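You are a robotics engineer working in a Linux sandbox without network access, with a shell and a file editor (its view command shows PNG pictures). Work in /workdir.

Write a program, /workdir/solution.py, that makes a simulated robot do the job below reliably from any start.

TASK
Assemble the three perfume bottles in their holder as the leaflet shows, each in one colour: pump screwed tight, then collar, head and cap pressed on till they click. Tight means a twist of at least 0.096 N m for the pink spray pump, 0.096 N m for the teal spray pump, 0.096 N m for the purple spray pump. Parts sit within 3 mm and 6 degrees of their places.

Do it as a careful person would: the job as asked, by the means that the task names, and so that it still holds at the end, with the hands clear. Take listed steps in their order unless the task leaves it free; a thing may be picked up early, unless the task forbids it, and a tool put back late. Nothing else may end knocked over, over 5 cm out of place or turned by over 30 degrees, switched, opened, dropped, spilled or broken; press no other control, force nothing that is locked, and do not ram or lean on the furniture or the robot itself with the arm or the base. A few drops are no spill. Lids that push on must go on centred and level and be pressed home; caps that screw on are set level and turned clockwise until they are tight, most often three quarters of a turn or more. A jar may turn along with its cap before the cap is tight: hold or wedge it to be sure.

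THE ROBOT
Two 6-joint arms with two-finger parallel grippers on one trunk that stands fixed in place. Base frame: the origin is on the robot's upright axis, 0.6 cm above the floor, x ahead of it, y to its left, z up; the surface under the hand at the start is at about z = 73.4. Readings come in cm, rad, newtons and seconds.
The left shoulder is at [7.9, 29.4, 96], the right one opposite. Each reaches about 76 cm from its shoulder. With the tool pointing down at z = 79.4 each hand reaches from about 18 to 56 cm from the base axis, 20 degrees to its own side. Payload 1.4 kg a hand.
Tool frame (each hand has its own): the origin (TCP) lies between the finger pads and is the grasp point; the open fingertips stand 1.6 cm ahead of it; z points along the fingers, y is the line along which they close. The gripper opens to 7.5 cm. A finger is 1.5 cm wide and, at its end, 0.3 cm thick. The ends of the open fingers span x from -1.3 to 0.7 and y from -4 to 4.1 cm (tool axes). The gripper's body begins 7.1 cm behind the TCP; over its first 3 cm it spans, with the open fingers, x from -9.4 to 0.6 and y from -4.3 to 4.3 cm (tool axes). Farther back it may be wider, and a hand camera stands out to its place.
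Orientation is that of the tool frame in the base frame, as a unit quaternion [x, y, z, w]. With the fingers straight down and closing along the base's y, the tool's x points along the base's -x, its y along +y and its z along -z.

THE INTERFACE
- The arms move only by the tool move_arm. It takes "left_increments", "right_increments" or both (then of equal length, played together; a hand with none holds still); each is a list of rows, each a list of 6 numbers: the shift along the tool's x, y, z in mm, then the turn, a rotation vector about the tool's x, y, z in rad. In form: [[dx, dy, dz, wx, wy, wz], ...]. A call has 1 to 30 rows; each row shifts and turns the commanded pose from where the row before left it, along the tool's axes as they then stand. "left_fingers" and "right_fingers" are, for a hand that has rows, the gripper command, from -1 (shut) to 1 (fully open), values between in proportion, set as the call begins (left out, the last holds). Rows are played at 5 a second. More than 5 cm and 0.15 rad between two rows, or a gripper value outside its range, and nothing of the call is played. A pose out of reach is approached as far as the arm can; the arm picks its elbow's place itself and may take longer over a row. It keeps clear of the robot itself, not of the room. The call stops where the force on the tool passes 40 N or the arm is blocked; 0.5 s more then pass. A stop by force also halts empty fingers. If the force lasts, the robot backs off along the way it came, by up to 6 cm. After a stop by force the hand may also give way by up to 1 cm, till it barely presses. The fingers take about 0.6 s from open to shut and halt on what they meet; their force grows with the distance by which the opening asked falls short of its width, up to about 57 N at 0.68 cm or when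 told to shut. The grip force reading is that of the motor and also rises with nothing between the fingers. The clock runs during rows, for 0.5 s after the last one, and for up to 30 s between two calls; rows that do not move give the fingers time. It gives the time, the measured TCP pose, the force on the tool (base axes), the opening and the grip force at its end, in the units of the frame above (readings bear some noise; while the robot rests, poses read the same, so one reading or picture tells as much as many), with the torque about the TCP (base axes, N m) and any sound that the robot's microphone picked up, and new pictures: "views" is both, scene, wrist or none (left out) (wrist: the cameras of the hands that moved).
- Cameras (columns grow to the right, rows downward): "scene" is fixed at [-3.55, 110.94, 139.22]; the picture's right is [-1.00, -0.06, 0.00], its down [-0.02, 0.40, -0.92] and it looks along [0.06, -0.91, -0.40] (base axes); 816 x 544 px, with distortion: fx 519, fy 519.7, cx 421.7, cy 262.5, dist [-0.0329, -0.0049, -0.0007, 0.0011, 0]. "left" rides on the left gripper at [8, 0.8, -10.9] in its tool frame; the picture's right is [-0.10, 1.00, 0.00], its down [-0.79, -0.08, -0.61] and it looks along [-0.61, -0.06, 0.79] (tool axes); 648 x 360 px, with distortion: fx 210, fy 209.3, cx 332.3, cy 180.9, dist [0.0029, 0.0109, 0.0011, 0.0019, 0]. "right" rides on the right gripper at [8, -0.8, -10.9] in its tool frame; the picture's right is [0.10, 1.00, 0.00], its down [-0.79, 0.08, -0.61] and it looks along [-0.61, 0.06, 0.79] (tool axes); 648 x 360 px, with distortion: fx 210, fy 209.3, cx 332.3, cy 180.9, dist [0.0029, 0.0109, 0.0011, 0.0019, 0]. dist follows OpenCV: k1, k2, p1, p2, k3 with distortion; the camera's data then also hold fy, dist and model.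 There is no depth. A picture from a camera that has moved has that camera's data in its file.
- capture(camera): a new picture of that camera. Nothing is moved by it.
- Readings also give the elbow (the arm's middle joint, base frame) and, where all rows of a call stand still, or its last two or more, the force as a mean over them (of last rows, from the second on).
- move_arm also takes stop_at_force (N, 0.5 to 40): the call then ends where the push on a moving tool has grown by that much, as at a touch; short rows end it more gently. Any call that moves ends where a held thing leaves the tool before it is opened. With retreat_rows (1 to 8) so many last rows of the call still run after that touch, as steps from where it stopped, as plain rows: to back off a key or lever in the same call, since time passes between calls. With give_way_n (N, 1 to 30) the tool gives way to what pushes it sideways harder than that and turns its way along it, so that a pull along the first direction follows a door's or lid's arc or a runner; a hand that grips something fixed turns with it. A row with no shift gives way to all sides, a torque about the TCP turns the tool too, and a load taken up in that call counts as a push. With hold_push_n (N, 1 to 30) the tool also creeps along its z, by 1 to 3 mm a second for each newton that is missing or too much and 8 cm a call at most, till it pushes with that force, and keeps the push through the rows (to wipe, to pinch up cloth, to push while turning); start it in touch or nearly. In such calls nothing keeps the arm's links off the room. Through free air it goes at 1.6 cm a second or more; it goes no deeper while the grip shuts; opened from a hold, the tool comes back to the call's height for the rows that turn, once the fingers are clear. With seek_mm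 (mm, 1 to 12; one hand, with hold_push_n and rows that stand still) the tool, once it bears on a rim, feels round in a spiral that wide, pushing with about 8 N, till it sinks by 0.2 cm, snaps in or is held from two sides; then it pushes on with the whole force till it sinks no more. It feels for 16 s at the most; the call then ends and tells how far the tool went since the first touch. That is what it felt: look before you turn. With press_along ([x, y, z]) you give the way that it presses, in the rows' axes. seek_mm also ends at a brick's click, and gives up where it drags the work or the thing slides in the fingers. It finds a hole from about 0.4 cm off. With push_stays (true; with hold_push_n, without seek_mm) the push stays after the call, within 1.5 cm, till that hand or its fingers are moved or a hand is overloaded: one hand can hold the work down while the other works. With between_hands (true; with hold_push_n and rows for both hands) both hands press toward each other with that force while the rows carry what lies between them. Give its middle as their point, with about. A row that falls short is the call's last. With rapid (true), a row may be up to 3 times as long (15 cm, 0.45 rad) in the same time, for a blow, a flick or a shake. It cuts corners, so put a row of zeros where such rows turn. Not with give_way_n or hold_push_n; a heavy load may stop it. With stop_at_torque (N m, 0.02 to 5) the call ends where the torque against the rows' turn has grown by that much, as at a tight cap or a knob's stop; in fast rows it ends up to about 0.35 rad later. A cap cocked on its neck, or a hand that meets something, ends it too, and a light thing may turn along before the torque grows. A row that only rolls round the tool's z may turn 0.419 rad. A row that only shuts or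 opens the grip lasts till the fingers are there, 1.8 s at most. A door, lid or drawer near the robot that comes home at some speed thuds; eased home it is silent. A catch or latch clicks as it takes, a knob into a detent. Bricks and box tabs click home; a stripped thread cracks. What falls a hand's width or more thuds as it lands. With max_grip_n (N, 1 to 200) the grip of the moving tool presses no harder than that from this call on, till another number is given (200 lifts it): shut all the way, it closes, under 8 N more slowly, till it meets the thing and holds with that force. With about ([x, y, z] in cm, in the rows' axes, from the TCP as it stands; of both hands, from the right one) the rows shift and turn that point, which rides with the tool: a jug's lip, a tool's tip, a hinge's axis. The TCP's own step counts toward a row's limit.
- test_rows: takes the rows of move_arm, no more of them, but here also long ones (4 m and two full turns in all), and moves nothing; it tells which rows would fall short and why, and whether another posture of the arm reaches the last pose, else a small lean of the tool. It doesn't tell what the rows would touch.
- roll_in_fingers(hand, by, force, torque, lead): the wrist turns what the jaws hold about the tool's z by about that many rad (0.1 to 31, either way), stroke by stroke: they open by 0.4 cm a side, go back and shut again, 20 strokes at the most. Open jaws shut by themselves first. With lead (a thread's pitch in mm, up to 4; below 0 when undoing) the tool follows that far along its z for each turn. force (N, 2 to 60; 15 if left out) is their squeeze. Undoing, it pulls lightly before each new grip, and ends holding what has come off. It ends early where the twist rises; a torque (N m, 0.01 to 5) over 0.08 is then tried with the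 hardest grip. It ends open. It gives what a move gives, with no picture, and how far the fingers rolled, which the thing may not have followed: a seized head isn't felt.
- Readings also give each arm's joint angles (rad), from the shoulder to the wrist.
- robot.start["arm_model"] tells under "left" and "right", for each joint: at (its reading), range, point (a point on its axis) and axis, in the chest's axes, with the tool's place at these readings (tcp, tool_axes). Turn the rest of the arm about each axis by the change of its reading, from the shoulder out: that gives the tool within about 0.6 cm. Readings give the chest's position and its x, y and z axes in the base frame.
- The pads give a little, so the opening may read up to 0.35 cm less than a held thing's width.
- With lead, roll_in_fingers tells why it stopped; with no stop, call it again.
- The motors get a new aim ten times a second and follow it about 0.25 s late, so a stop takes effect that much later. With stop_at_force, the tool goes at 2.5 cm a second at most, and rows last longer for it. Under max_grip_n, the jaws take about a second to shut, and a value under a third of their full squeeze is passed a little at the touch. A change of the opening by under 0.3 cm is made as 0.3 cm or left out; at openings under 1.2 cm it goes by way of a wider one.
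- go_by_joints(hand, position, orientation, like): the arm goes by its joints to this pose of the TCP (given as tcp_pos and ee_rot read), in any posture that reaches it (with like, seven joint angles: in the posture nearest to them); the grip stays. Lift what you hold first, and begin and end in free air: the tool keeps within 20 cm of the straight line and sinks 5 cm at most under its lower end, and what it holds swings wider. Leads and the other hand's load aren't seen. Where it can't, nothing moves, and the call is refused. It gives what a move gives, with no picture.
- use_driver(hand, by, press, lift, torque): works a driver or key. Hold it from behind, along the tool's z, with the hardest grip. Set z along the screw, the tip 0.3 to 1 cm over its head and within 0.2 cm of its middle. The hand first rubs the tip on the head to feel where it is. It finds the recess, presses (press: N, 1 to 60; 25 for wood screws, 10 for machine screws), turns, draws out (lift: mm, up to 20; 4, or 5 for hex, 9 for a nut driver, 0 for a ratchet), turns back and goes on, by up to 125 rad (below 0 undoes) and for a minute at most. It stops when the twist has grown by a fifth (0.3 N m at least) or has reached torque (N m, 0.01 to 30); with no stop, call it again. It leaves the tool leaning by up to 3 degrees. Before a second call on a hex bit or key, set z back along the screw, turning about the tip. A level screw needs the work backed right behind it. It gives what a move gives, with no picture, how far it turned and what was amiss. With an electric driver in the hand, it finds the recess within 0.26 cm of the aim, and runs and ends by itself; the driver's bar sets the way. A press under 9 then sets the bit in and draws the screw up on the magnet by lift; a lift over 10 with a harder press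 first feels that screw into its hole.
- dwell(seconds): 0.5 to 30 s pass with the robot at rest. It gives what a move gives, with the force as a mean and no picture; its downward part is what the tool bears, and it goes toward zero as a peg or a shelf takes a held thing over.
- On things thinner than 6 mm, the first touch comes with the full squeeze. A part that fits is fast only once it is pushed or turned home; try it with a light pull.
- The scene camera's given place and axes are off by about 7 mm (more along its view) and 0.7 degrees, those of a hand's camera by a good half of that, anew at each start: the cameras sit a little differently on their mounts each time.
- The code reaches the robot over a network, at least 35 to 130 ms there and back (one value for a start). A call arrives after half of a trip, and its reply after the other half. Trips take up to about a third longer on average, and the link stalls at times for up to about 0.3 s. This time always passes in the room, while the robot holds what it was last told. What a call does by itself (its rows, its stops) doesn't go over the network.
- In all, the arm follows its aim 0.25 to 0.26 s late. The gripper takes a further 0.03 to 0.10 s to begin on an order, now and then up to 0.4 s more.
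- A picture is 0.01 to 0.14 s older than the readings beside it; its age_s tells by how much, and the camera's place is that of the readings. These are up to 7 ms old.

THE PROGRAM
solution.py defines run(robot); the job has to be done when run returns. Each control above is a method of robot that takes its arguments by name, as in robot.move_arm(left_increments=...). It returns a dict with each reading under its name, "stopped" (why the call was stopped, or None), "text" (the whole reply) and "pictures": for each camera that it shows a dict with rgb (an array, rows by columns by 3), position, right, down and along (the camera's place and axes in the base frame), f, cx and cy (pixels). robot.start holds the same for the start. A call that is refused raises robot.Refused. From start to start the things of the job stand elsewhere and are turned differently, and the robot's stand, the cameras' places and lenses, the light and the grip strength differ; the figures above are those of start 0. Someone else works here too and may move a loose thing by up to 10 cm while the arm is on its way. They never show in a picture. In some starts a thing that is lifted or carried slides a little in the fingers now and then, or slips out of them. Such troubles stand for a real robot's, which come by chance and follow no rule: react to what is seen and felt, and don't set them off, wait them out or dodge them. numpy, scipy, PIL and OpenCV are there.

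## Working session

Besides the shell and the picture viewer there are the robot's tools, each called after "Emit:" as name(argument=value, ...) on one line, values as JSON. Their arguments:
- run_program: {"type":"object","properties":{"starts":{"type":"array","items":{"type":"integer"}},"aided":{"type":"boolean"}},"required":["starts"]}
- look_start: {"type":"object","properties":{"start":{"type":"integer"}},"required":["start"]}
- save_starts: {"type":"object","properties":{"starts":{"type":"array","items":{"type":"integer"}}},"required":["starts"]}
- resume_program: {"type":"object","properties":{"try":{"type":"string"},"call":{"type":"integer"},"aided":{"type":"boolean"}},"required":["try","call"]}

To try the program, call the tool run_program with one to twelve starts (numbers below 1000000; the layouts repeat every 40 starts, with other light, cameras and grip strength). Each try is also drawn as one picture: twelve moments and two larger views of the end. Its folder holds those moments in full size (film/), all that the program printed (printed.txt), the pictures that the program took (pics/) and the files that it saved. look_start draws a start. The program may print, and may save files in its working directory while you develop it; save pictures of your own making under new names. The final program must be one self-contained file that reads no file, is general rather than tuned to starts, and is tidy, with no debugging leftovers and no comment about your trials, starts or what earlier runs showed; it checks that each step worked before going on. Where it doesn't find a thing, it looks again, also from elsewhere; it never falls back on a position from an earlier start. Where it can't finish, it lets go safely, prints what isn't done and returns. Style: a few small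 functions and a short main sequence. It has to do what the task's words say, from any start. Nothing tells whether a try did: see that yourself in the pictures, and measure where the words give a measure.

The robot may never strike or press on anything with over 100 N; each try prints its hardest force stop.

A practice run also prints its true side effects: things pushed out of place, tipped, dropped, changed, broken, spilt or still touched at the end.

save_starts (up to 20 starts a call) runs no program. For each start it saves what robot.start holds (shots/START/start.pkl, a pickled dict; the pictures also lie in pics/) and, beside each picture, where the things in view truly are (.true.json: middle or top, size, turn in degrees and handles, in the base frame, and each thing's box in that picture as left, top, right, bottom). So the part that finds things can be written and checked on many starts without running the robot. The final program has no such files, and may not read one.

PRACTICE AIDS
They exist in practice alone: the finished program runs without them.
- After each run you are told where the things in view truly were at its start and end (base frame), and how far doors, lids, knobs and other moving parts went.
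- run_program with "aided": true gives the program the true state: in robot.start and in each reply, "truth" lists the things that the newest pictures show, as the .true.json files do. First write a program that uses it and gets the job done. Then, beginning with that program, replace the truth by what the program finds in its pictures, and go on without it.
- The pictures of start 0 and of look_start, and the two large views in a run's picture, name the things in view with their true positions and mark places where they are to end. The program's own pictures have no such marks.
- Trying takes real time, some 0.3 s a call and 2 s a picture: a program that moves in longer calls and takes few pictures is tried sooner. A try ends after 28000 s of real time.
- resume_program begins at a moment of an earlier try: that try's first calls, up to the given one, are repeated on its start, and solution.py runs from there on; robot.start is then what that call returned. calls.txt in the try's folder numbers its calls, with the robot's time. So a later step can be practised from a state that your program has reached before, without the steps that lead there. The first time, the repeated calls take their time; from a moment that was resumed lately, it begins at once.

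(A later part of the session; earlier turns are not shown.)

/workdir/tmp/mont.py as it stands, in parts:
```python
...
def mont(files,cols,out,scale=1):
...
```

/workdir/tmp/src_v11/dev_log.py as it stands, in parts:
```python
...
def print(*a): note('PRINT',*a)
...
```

```bash
cd /workdir/tmp && export OMP_NUM_THREADS=1; ls ../runs/042_start57543 ../runs/042_start57543/film; head -c 1200 ../runs/042_start57543/calls.txt; echo; cat tl.py last.py last3.py; python3 last.py '042_*'
```

```text
../runs/042_start57543:
calls.txt
film
film.png
pics
printed.txt
solution.py

../runs/042_start57543/film:
00_0s.png
01_50s.png
02_144s.png
03_240s.png
04_374s.png
05_577s.png
06_879s.png
07_1083s.png
08_1333s.png
09_1641s.png
10_2124s.png
11_2499s.png
1 1.6 s move_arm
2 4.7 s move_arm
3 5.5 s move_arm
4 7.3 s move_arm
5 8.2 s move_arm
6 11.4 s move_arm
7 12.2 s move_arm
8 14.1 s move_arm
9 14.9 s move_arm
10 17.1 s move_arm
11 17.9 s move_arm
12 20.2 s move_arm
13 21.0 s move_arm
14 23.9 s move_arm
15 24.7 s move_arm
16 26.9 s move_arm
17 27.7 s move_arm
18 31.7 s move_arm
19 32.6 s move_arm
20 35.0 s move_arm
21 35.9 s move_arm
22 37.9 s move_arm
23 40.4 s move_arm
24 41.2 s move_arm
25 43.1 s move_arm
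26 43.9 s move_arm
27 47.1 s move_arm
28 48.0 s move_arm
29 49.8 s move_arm
30 50.6 s move_arm
31 52.7 s move_arm
32 53.5 s move_arm
33 55.8 s move_arm
34 56.6 s move_arm
35 59.3 s move_arm
36 60.1 s move_arm
37 62.2 s move_arm
38 63.0 s move_arm
39 67.1 s move_arm
40 67.9 s move_arm
41 70.4 s move_arm
42 71.2 s move_arm
43 103.2 s move_arm
44 108.3 s move_arm
45 109.1 s move_arm
46 110.6 s move_arm
47 111.4 s move_arm
48 112.4 s move_arm
49 113.2 s move_arm
50 114.0 s move_arm
51 115.3 s move_arm
52 116.1 s move_arm
53 117.1 s move_arm
54 118.0 s move_arm
55 118.9 s move_arm
56 119.7 s move_arm
57 122.3 s move_arm
58 123.1 s move_arm
59 124.9 s move_arm
60 125.8 s move_arm
61 129.1 s move_arm
62 130.0 s move_arm
63 131.5 s move_
# timeline of a plain run from its pictures
import sys,glob,json,numpy as np
F=sorted(glob.glob('/workdir/runs/'+sys.argv[1]+'/pics/*.json'),key=lambda f:int(f.split('/')[-1].split('_')[0]))
last=None;out=[]
for i,f in enumerate(F):
    if i<23:continue
    j=json.load(open(f));R=np.transpose([j['right'],j['down'],j['along']]);p=j['position']+R@[0,-.8,14.2]
    if last is None or np.linalg.norm((p-last)[:2])>3.5:out.append(f"{i}{f.split('_')[-1][0]}({p[0]:.0f},{p[1]:.0f})")
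    last=p
print(len(F),' '.join(out))
import sys,glob,cv2;from mont import *
ims=[]
for d in sorted(glob.glob('/workdir/runs/'+sys.argv[1])):
    p=sorted(glob.glob(d+'/pics/*.png')+glob.glob(d+'/pics/*.jpg'),key=lambda f:int(f.split('/')[-1].split('_')[0]))[-1]
    im=cv2.imread(p);cv2.putText(im,d.split('_')[-1]+' '+p.split('/')[-1],(5,20),0,.7,(0,255,255),2);ims.append(im)
mont(ims,3,'/workdir/tmp/a.png',.85)
import sys,glob,cv2;from mont import *
ims=[]
for a in sys.argv[1:]:
    d,*ks=a.split(':');P=sorted(glob.glob('/workdir/runs/'+d+'/pics/*.png'),key=lambda f:int(f.split('/')[-1].split('_')[0]))
    for k in ks:
        p=P[int(k)];im=cv2.resize(cv2.imread(p)[60:260,222:442],None,fx=1.5,fy=1.5,interpolation=cv2.INTER_CUBIC);cv2.putText(im,k+' '+p.split('/')[-1][:-4],(5,20),0,.6,(0,255,255),2);ims.append(im)
mont(ims,6,'/workdir/tmp/a.png',.9)
```

View /workdir/tmp/a.png

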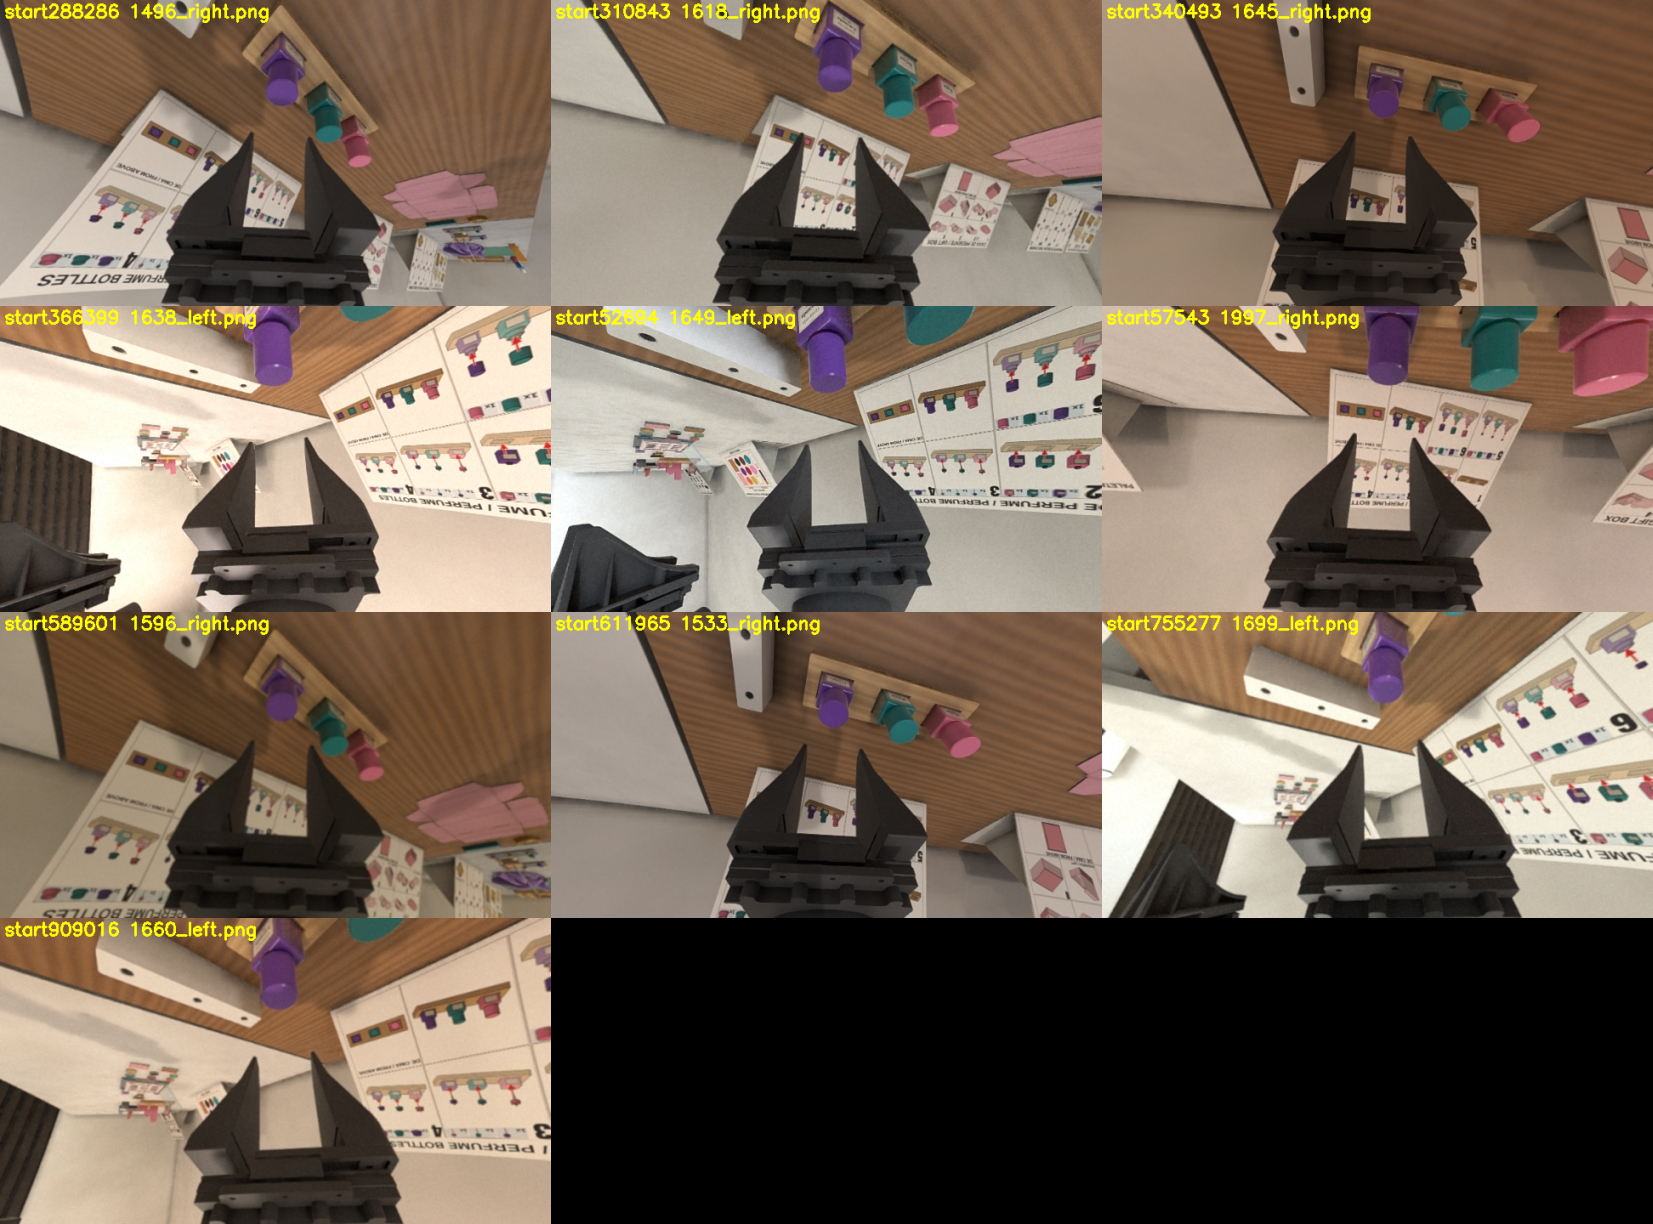

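```bash
cd /workdir/tmp && export OMP_NUM_THREADS=1; python3 tl.py 042_start57543; python3 tl.py 042_start310843; python3 - <<'E'
import glob,cv2;from mont import *
ims=[]
for d in sorted(glob.glob('/workdir/runs/042_*')):
    im=cv2.imread(d+'/film.png');print(im.shape,end=' ')
    p=sorted(glob.glob(d+'/film/*.png'))[-1];im=cv2.imread(p);print(im.shape)
    cv2.putText(im,d.split('_')[-1],(5,40),0,.9,(0,255,255),2);ims.append(im)
mont(ims,3,'/workdir/tmp/a.png',.8)
E
```

```text
357 23l(49,0) 29l(37,-6) 34r(64,-23) 39r(64,-23) 40r(34,16) 45r(66,-1) 51r(49,-16) 56l(42,0) 62l(50,10) 68l(46,18) 74l(55,2) 80r(47,-8) 86r(59,-3) 92l(52,-5) 98l(48,11) 101l(44,-7) 112r(43,-10) 123l(48,10) 130l(34,-9) 136l(53,3) 164r(31,13) 171r(36,-5) 193l(58,-4) 200l(50,10) 215r(59,-3) 238r(47,-24) 244r(50,11) 251l(60,9) 257l(55,3) 268r(49,-16) 272r(48,-7) 278r(59,-3) 285l(30,23) 291l(51,10) 297l(37,5) 303l(55,3) 309l(56,-14) 315l(59,-5) 321l(31,-0) 327l(50,10) 333l(39,36) 339l(55,2) 345r(22,27) 351r(59,-3)
271 23l(64,15) 29l(52,-3) 35r(57,-21) 41r(50,-12) 47r(40,-2) 53r(48,-20) 59r(48,-38) 65r(52,-4) 90r(33,-34) 96r(50,-12) 120r(59,-10) 126r(36,13) 137l(48,-20) 159l(26,-27) 169r(52,-4) 175r(38,-21) 181r(50,-12) 187r(59,-38) 193r(48,-20) 199r(32,-9) 205r(52,-4) 211r(46,-3) 217r(50,-12) 223r(48,16) 229r(48,-20) 235l(67,6) 241l(52,-4) 247r(34,1) 253r(50,-12) 259r(50,9) 265r(48,-20)
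(1000, 1280, 3) (400, 640, 3)
(1000, 1280, 3) (400, 640, 3)
(1000, 1280, 3) (400, 640, 3)
(1000, 1280, 3) (400, 640, 3)
(1000, 1280, 3) (400, 640, 3)
(1000, 1280, 3) (400, 640, 3)
(1000, 1280, 3) (400, 640, 3)
(1000, 1280, 3) (400, 640, 3)
(1000, 1280, 3) (400, 640, 3)
(1000, 1280, 3) (400, 640, 3)
```

View /workdir/tmp/a.png

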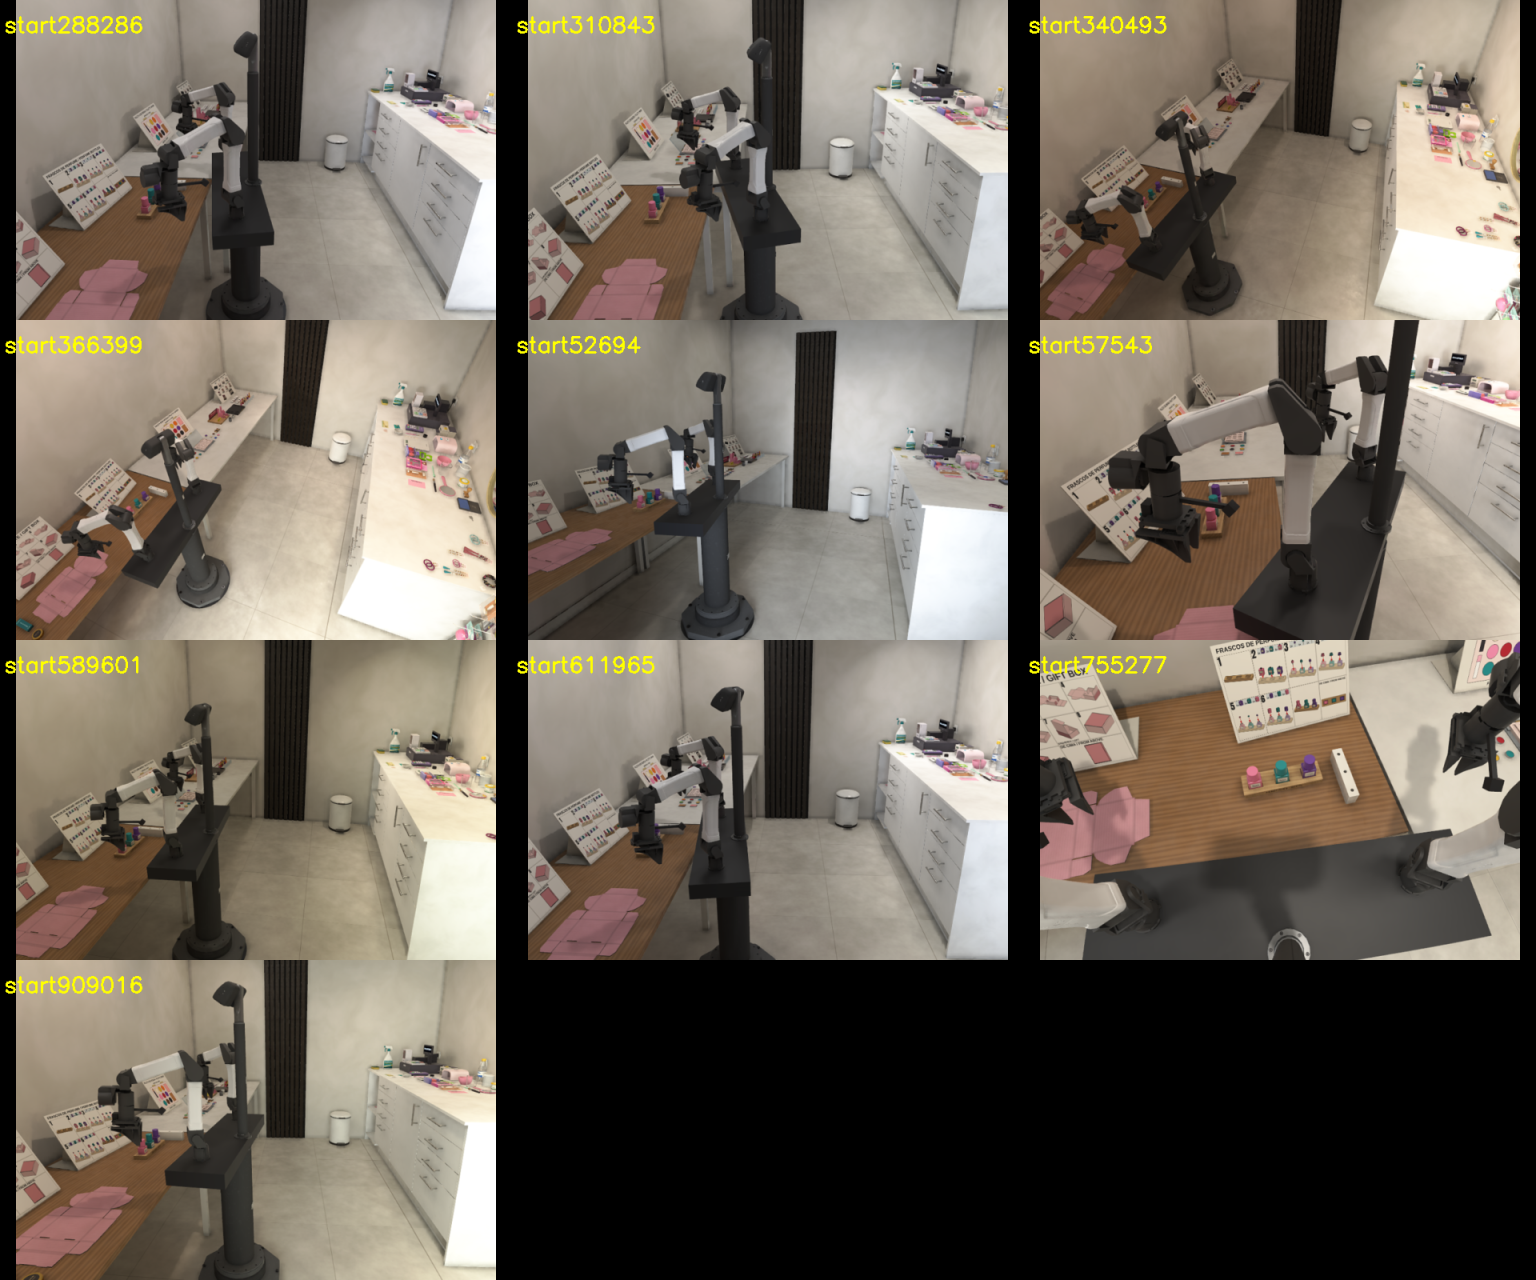

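```bash
cd /workdir/tmp && export OMP_NUM_THREADS=1; python3 last3.py 042_start57543:92:95:96:97:98:99:100:101:103:105:106:108:110:112:114:166:168:169:170:171:173:175:177:180:183:186:190:192:268:271 042_start310843:159:162:163:164:166:168
```

```text
(no output)
```

View /workdir/tmp/a.png

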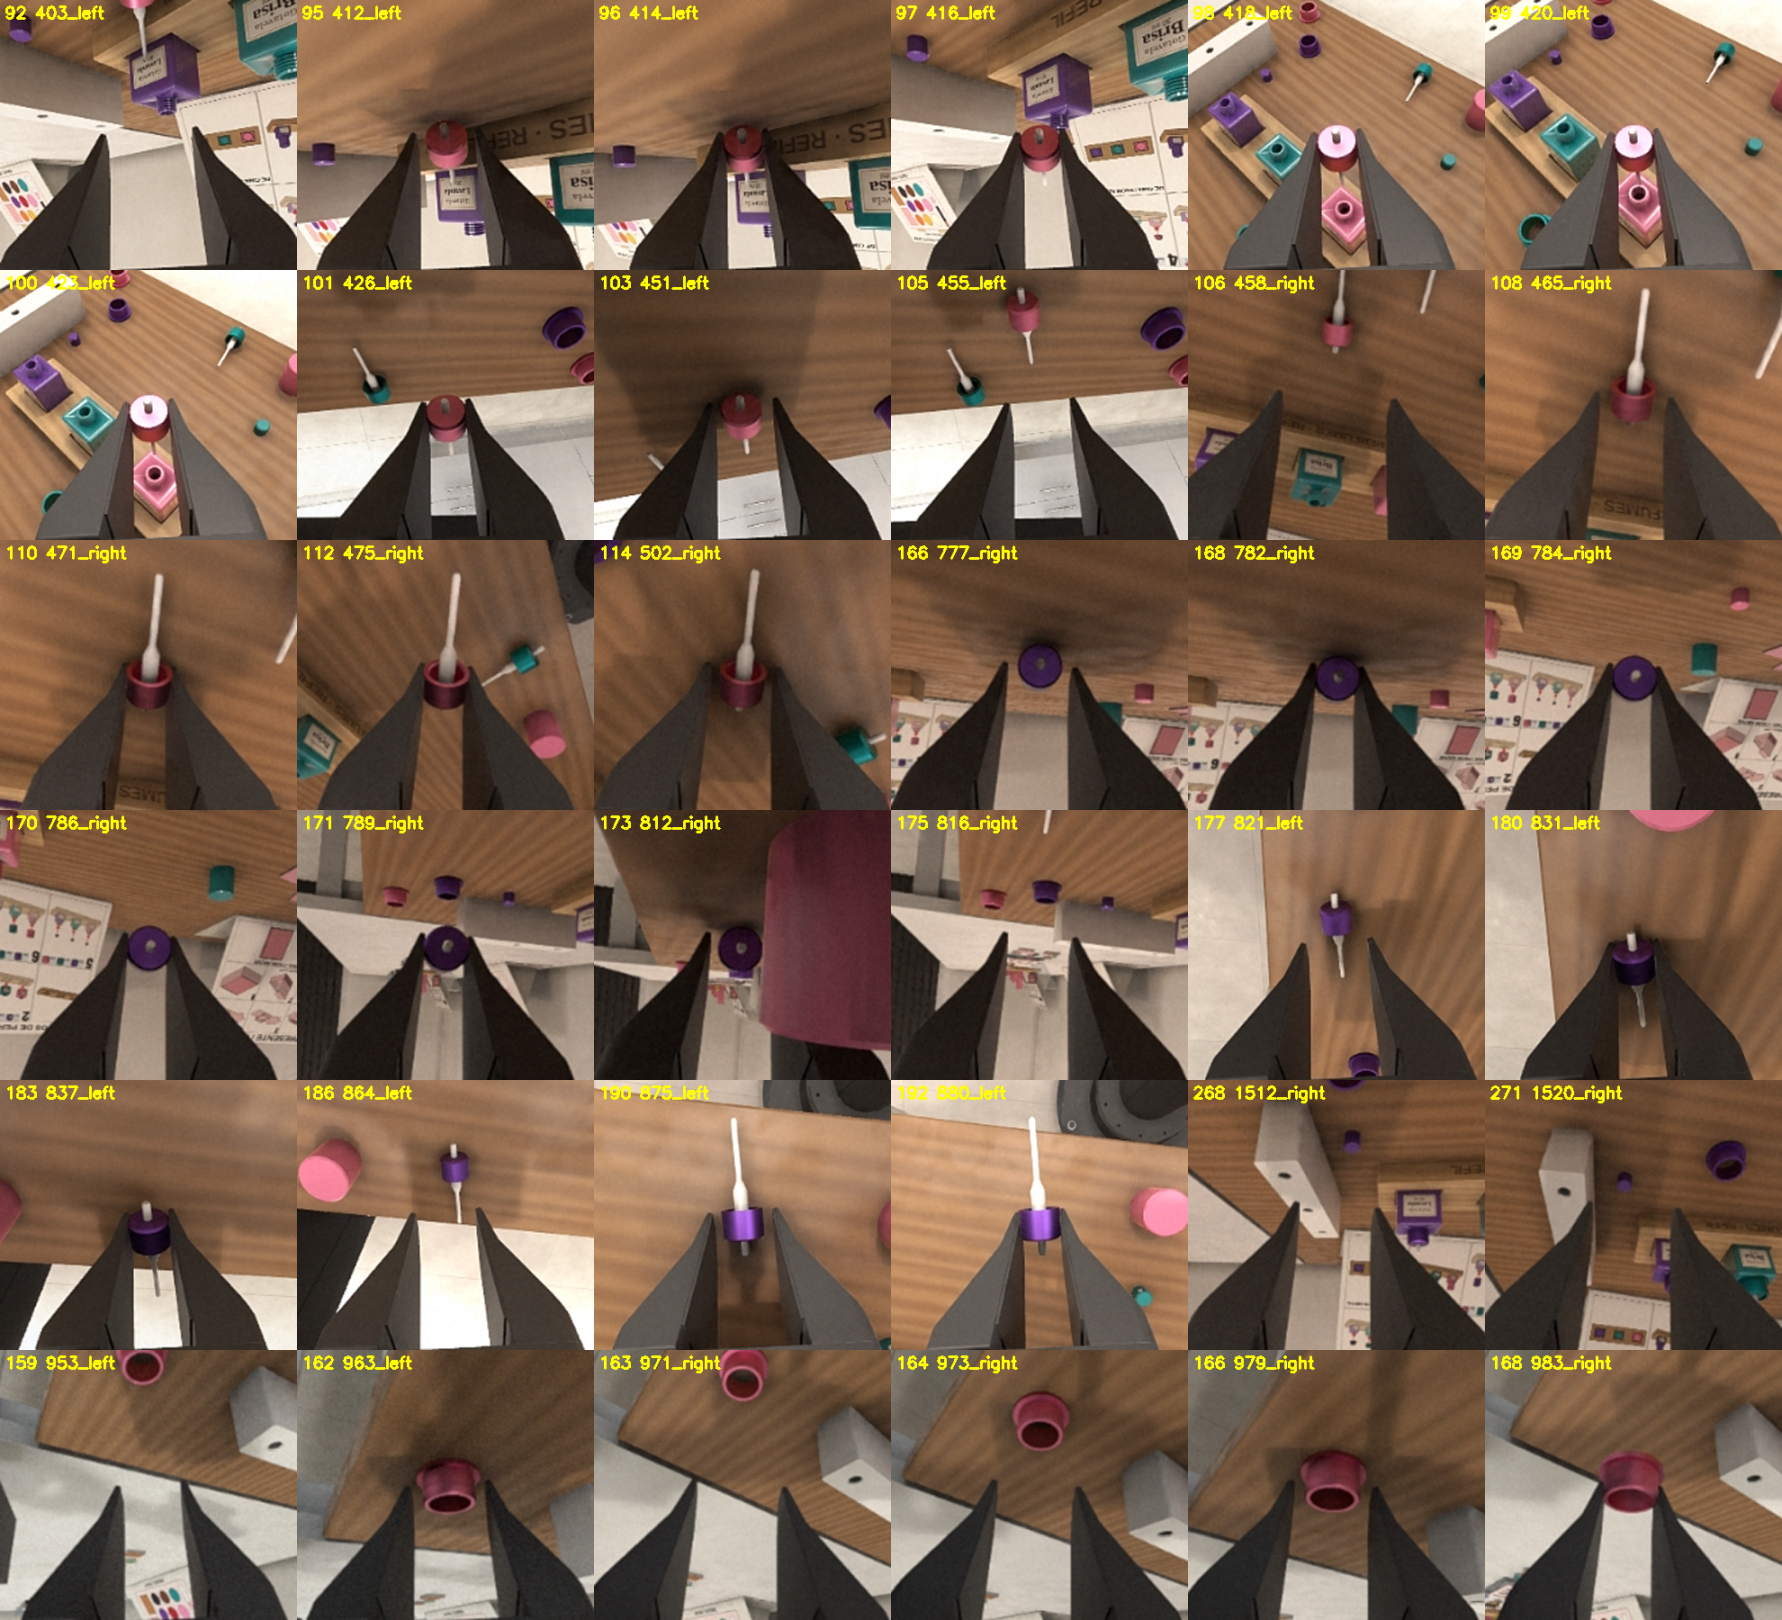

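```bash
cd /workdir/tmp && export OMP_NUM_THREADS=1; for s in 288286 755277 52694 589601 611965; do echo -n "$s: "; python3 tl.py 042_start$s; done; cat last2.py; python3 last2.py 042_start57543:112:171:172:173:174:175:176:186:321
```

```text
288286: 271 23l(41,-2) 29l(49,4) 35r(32,5) 41r(48,-5) 47l(37,25) 53l(46,-13) 59r(26,-22) 65r(50,4) 89r(39,-35) 95r(48,-4) 119r(39,-18) 125r(36,-2) 136r(46,-13) 159r(51,-14) 165r(49,3) 171r(54,-5) 173l(49,-2) 174r(49,-8) 175r(58,-8) 181r(47,-5) 187r(41,-9) 193r(46,-13) 199l(28,-15) 205l(49,3) 211r(35,-11) 217r(47,-5) 223r(29,-4) 229r(46,-13) 235l(60,18) 241l(49,4) 247l(57,3) 253l(47,-5) 259r(36,12) 265r(46,-13)
755277: 294 23r(43,-18) 29r(32,-2) 34l(25,14) 40l(41,5) 46l(32,28) 52l(42,-3) 58r(25,2) 67r(43,-12) 73r(37,-32) 79r(41,5) 102r(27,-17) 108r(24,-4) 119r(42,-3) 141r(55,-6) 147r(24,-2) 158r(43,-12) 180r(47,-30) 186r(41,5) 194r(28,-23) 200r(42,-4) 206r(32,-2) 212r(43,-12) 218r(32,-9) 224r(41,5) 230l(55,14) 236l(42,-3) 242r(35,20) 248r(43,-12) 254l(33,12) 260l(41,6) 266l(51,29) 270l(54,34) 276l(43,-3) 282l(45,19) 288l(43,-11)
52694: 292 23r(51,-26) 29r(36,11) 34r(55,-9) 40r(32,0) 45l(63,13) 46l(57,15) 48l(54,16) 54l(50,-5) 60r(63,-11) 66r(48,-13) 74r(53,8) 80r(46,-21) 86l(40,14) 92l(50,-5) 117l(31,-0) 123l(48,-13) 145r(39,-19) 151r(29,-8) 162l(46,-22) 184r(30,-17) 190r(50,-4) 196r(57,-23) 202r(48,-13) 208r(54,-16) 214r(46,-21) 220r(39,-6) 226r(49,-4) 232r(48,-38) 238r(48,-13) 244r(30,10) 250r(46,-21) 256r(39,-12) 262r(50,-4) 268r(43,6) 274r(48,-13) 280l(65,21) 286l(46,-22)
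589601: 291 23l(42,7) 29l(24,-9) 34l(54,22) 40l(45,11) 46l(29,22) 49r(27,19) 50l(29,27) 58l(45,2) 64l(39,27) 70l(44,-6) 76r(53,4) 82r(34,9) 93l(45,11) 115l(30,12) 121l(25,6) 132l(45,2) 155r(24,-13) 161r(44,-6) 183l(26,-5) 189l(45,11) 195r(31,-25) 201r(45,4) 207r(53,-5) 213r(44,-5) 219l(39,-11) 225l(45,11) 231l(45,17) 237l(45,2) 243l(48,24) 249l(44,-6) 255l(39,12) 261l(45,11) 267l(40,19) 273l(45,2) 279r(36,-0) 285r(44,-5)
611965: 266 23r(46,2) 29r(44,-8) 35r(25,-2) 41r(43,-17) 47r(52,-24) 53r(41,-25) 59r(35,-28) 65r(44,-9) 87r(26,-8) 93r(26,6) 104l(44,-17) 126r(41,-47) 132r(41,-25) 154r(24,-27) 158r(19,-37) 164r(43,-8) 170r(29,-43) 176r(43,-17) 182r(54,-43) 188r(42,-26) 194r(57,-5) 200r(44,-8) 206r(35,-23) 212r(43,-17) 218r(23,-18) 224r(41,-25) 230l(58,2) 236l(45,-8) 242r(38,16) 248r(43,-17) 254r(33,-2) 260r(42,-26)
import sys,glob,cv2;from mont import *
ims=[]
for a in sys.argv[1:]:
    d,*ks=a.split(':');P=sorted(glob.glob('/workdir/runs/'+d+'/pics/*.png'),key=lambda f:int(f.split('/')[-1].split('_')[0]))
    for k in ks:
        p=P[int(k)];im=cv2.resize(cv2.imread(p),(648,360));cv2.putText(im,d.split('_')[-1]+' '+p.split('/')[-1],(5,20),0,.7,(0,255,255),2);ims.append(im)
mont(ims,3,'/workdir/tmp/a.png',.85)
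```

View /workdir/tmp/a.png

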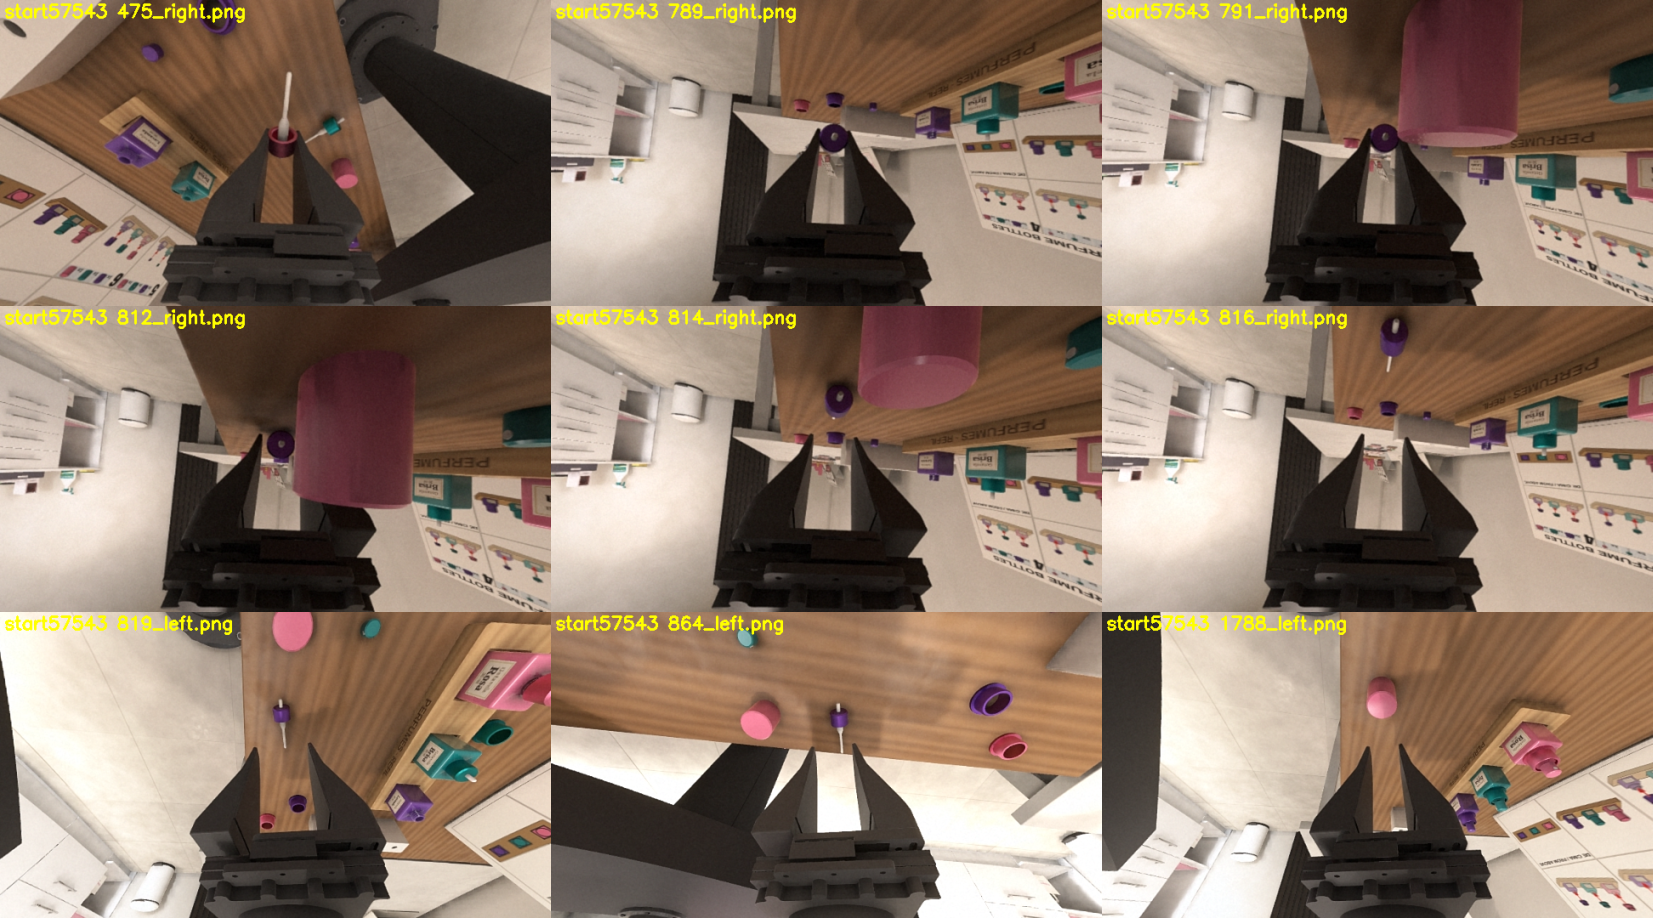

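```bash
cd /workdir/tmp && export OMP_NUM_THREADS=1; python3 last2.py 042_start288286:171:172 042_start755277:58:59:266:267 042_start52694:45:46 042_start589601:46:47 042_start611965:154:155 042_start57543:251:268:269; cd ..; cmp solution.py runs/042_start57543/solution.py && echo same
```

```text
same
```

View /workdir/tmp/a.png

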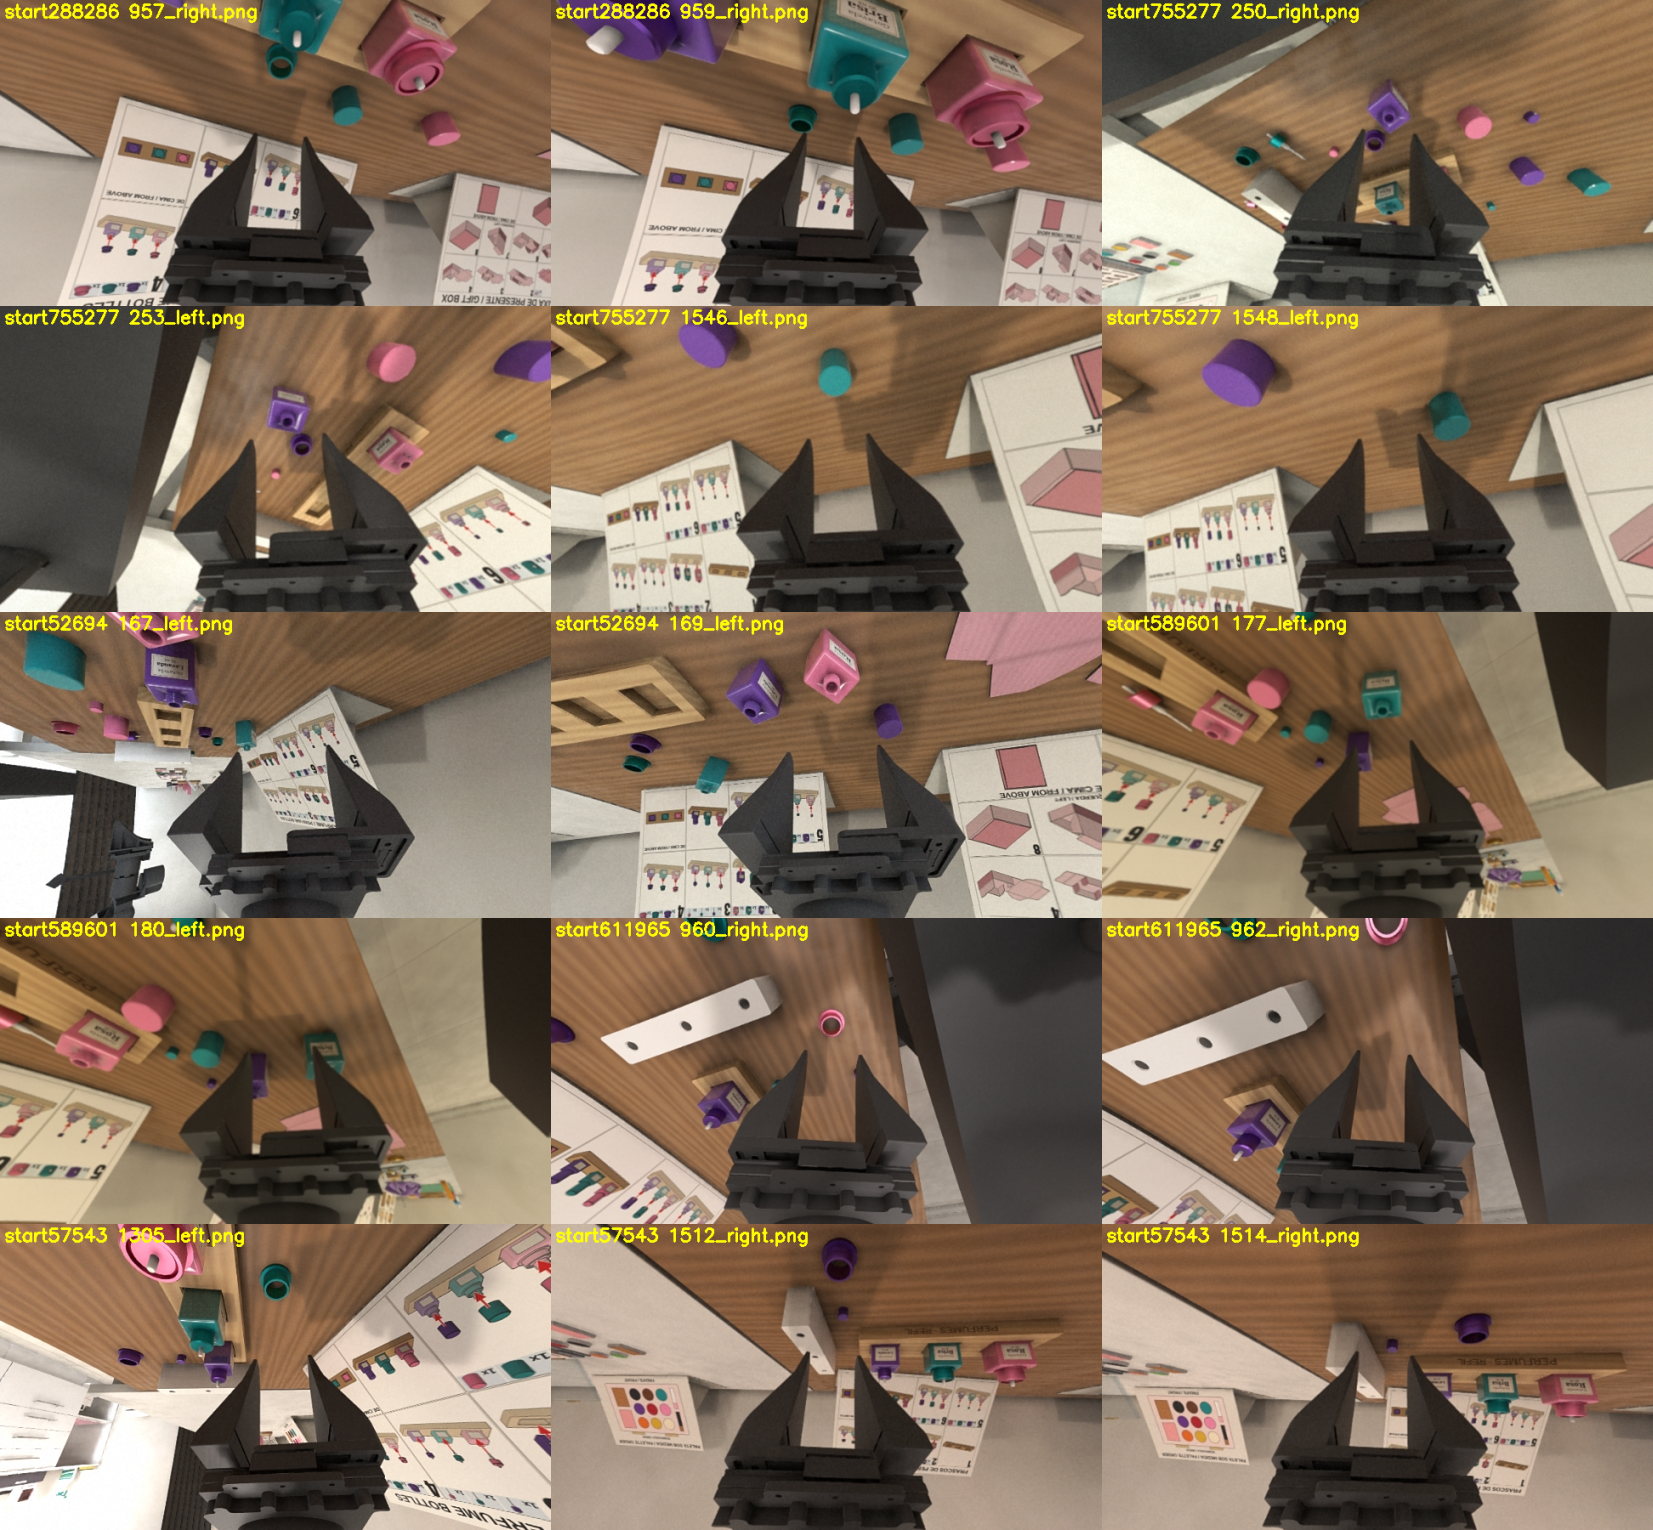

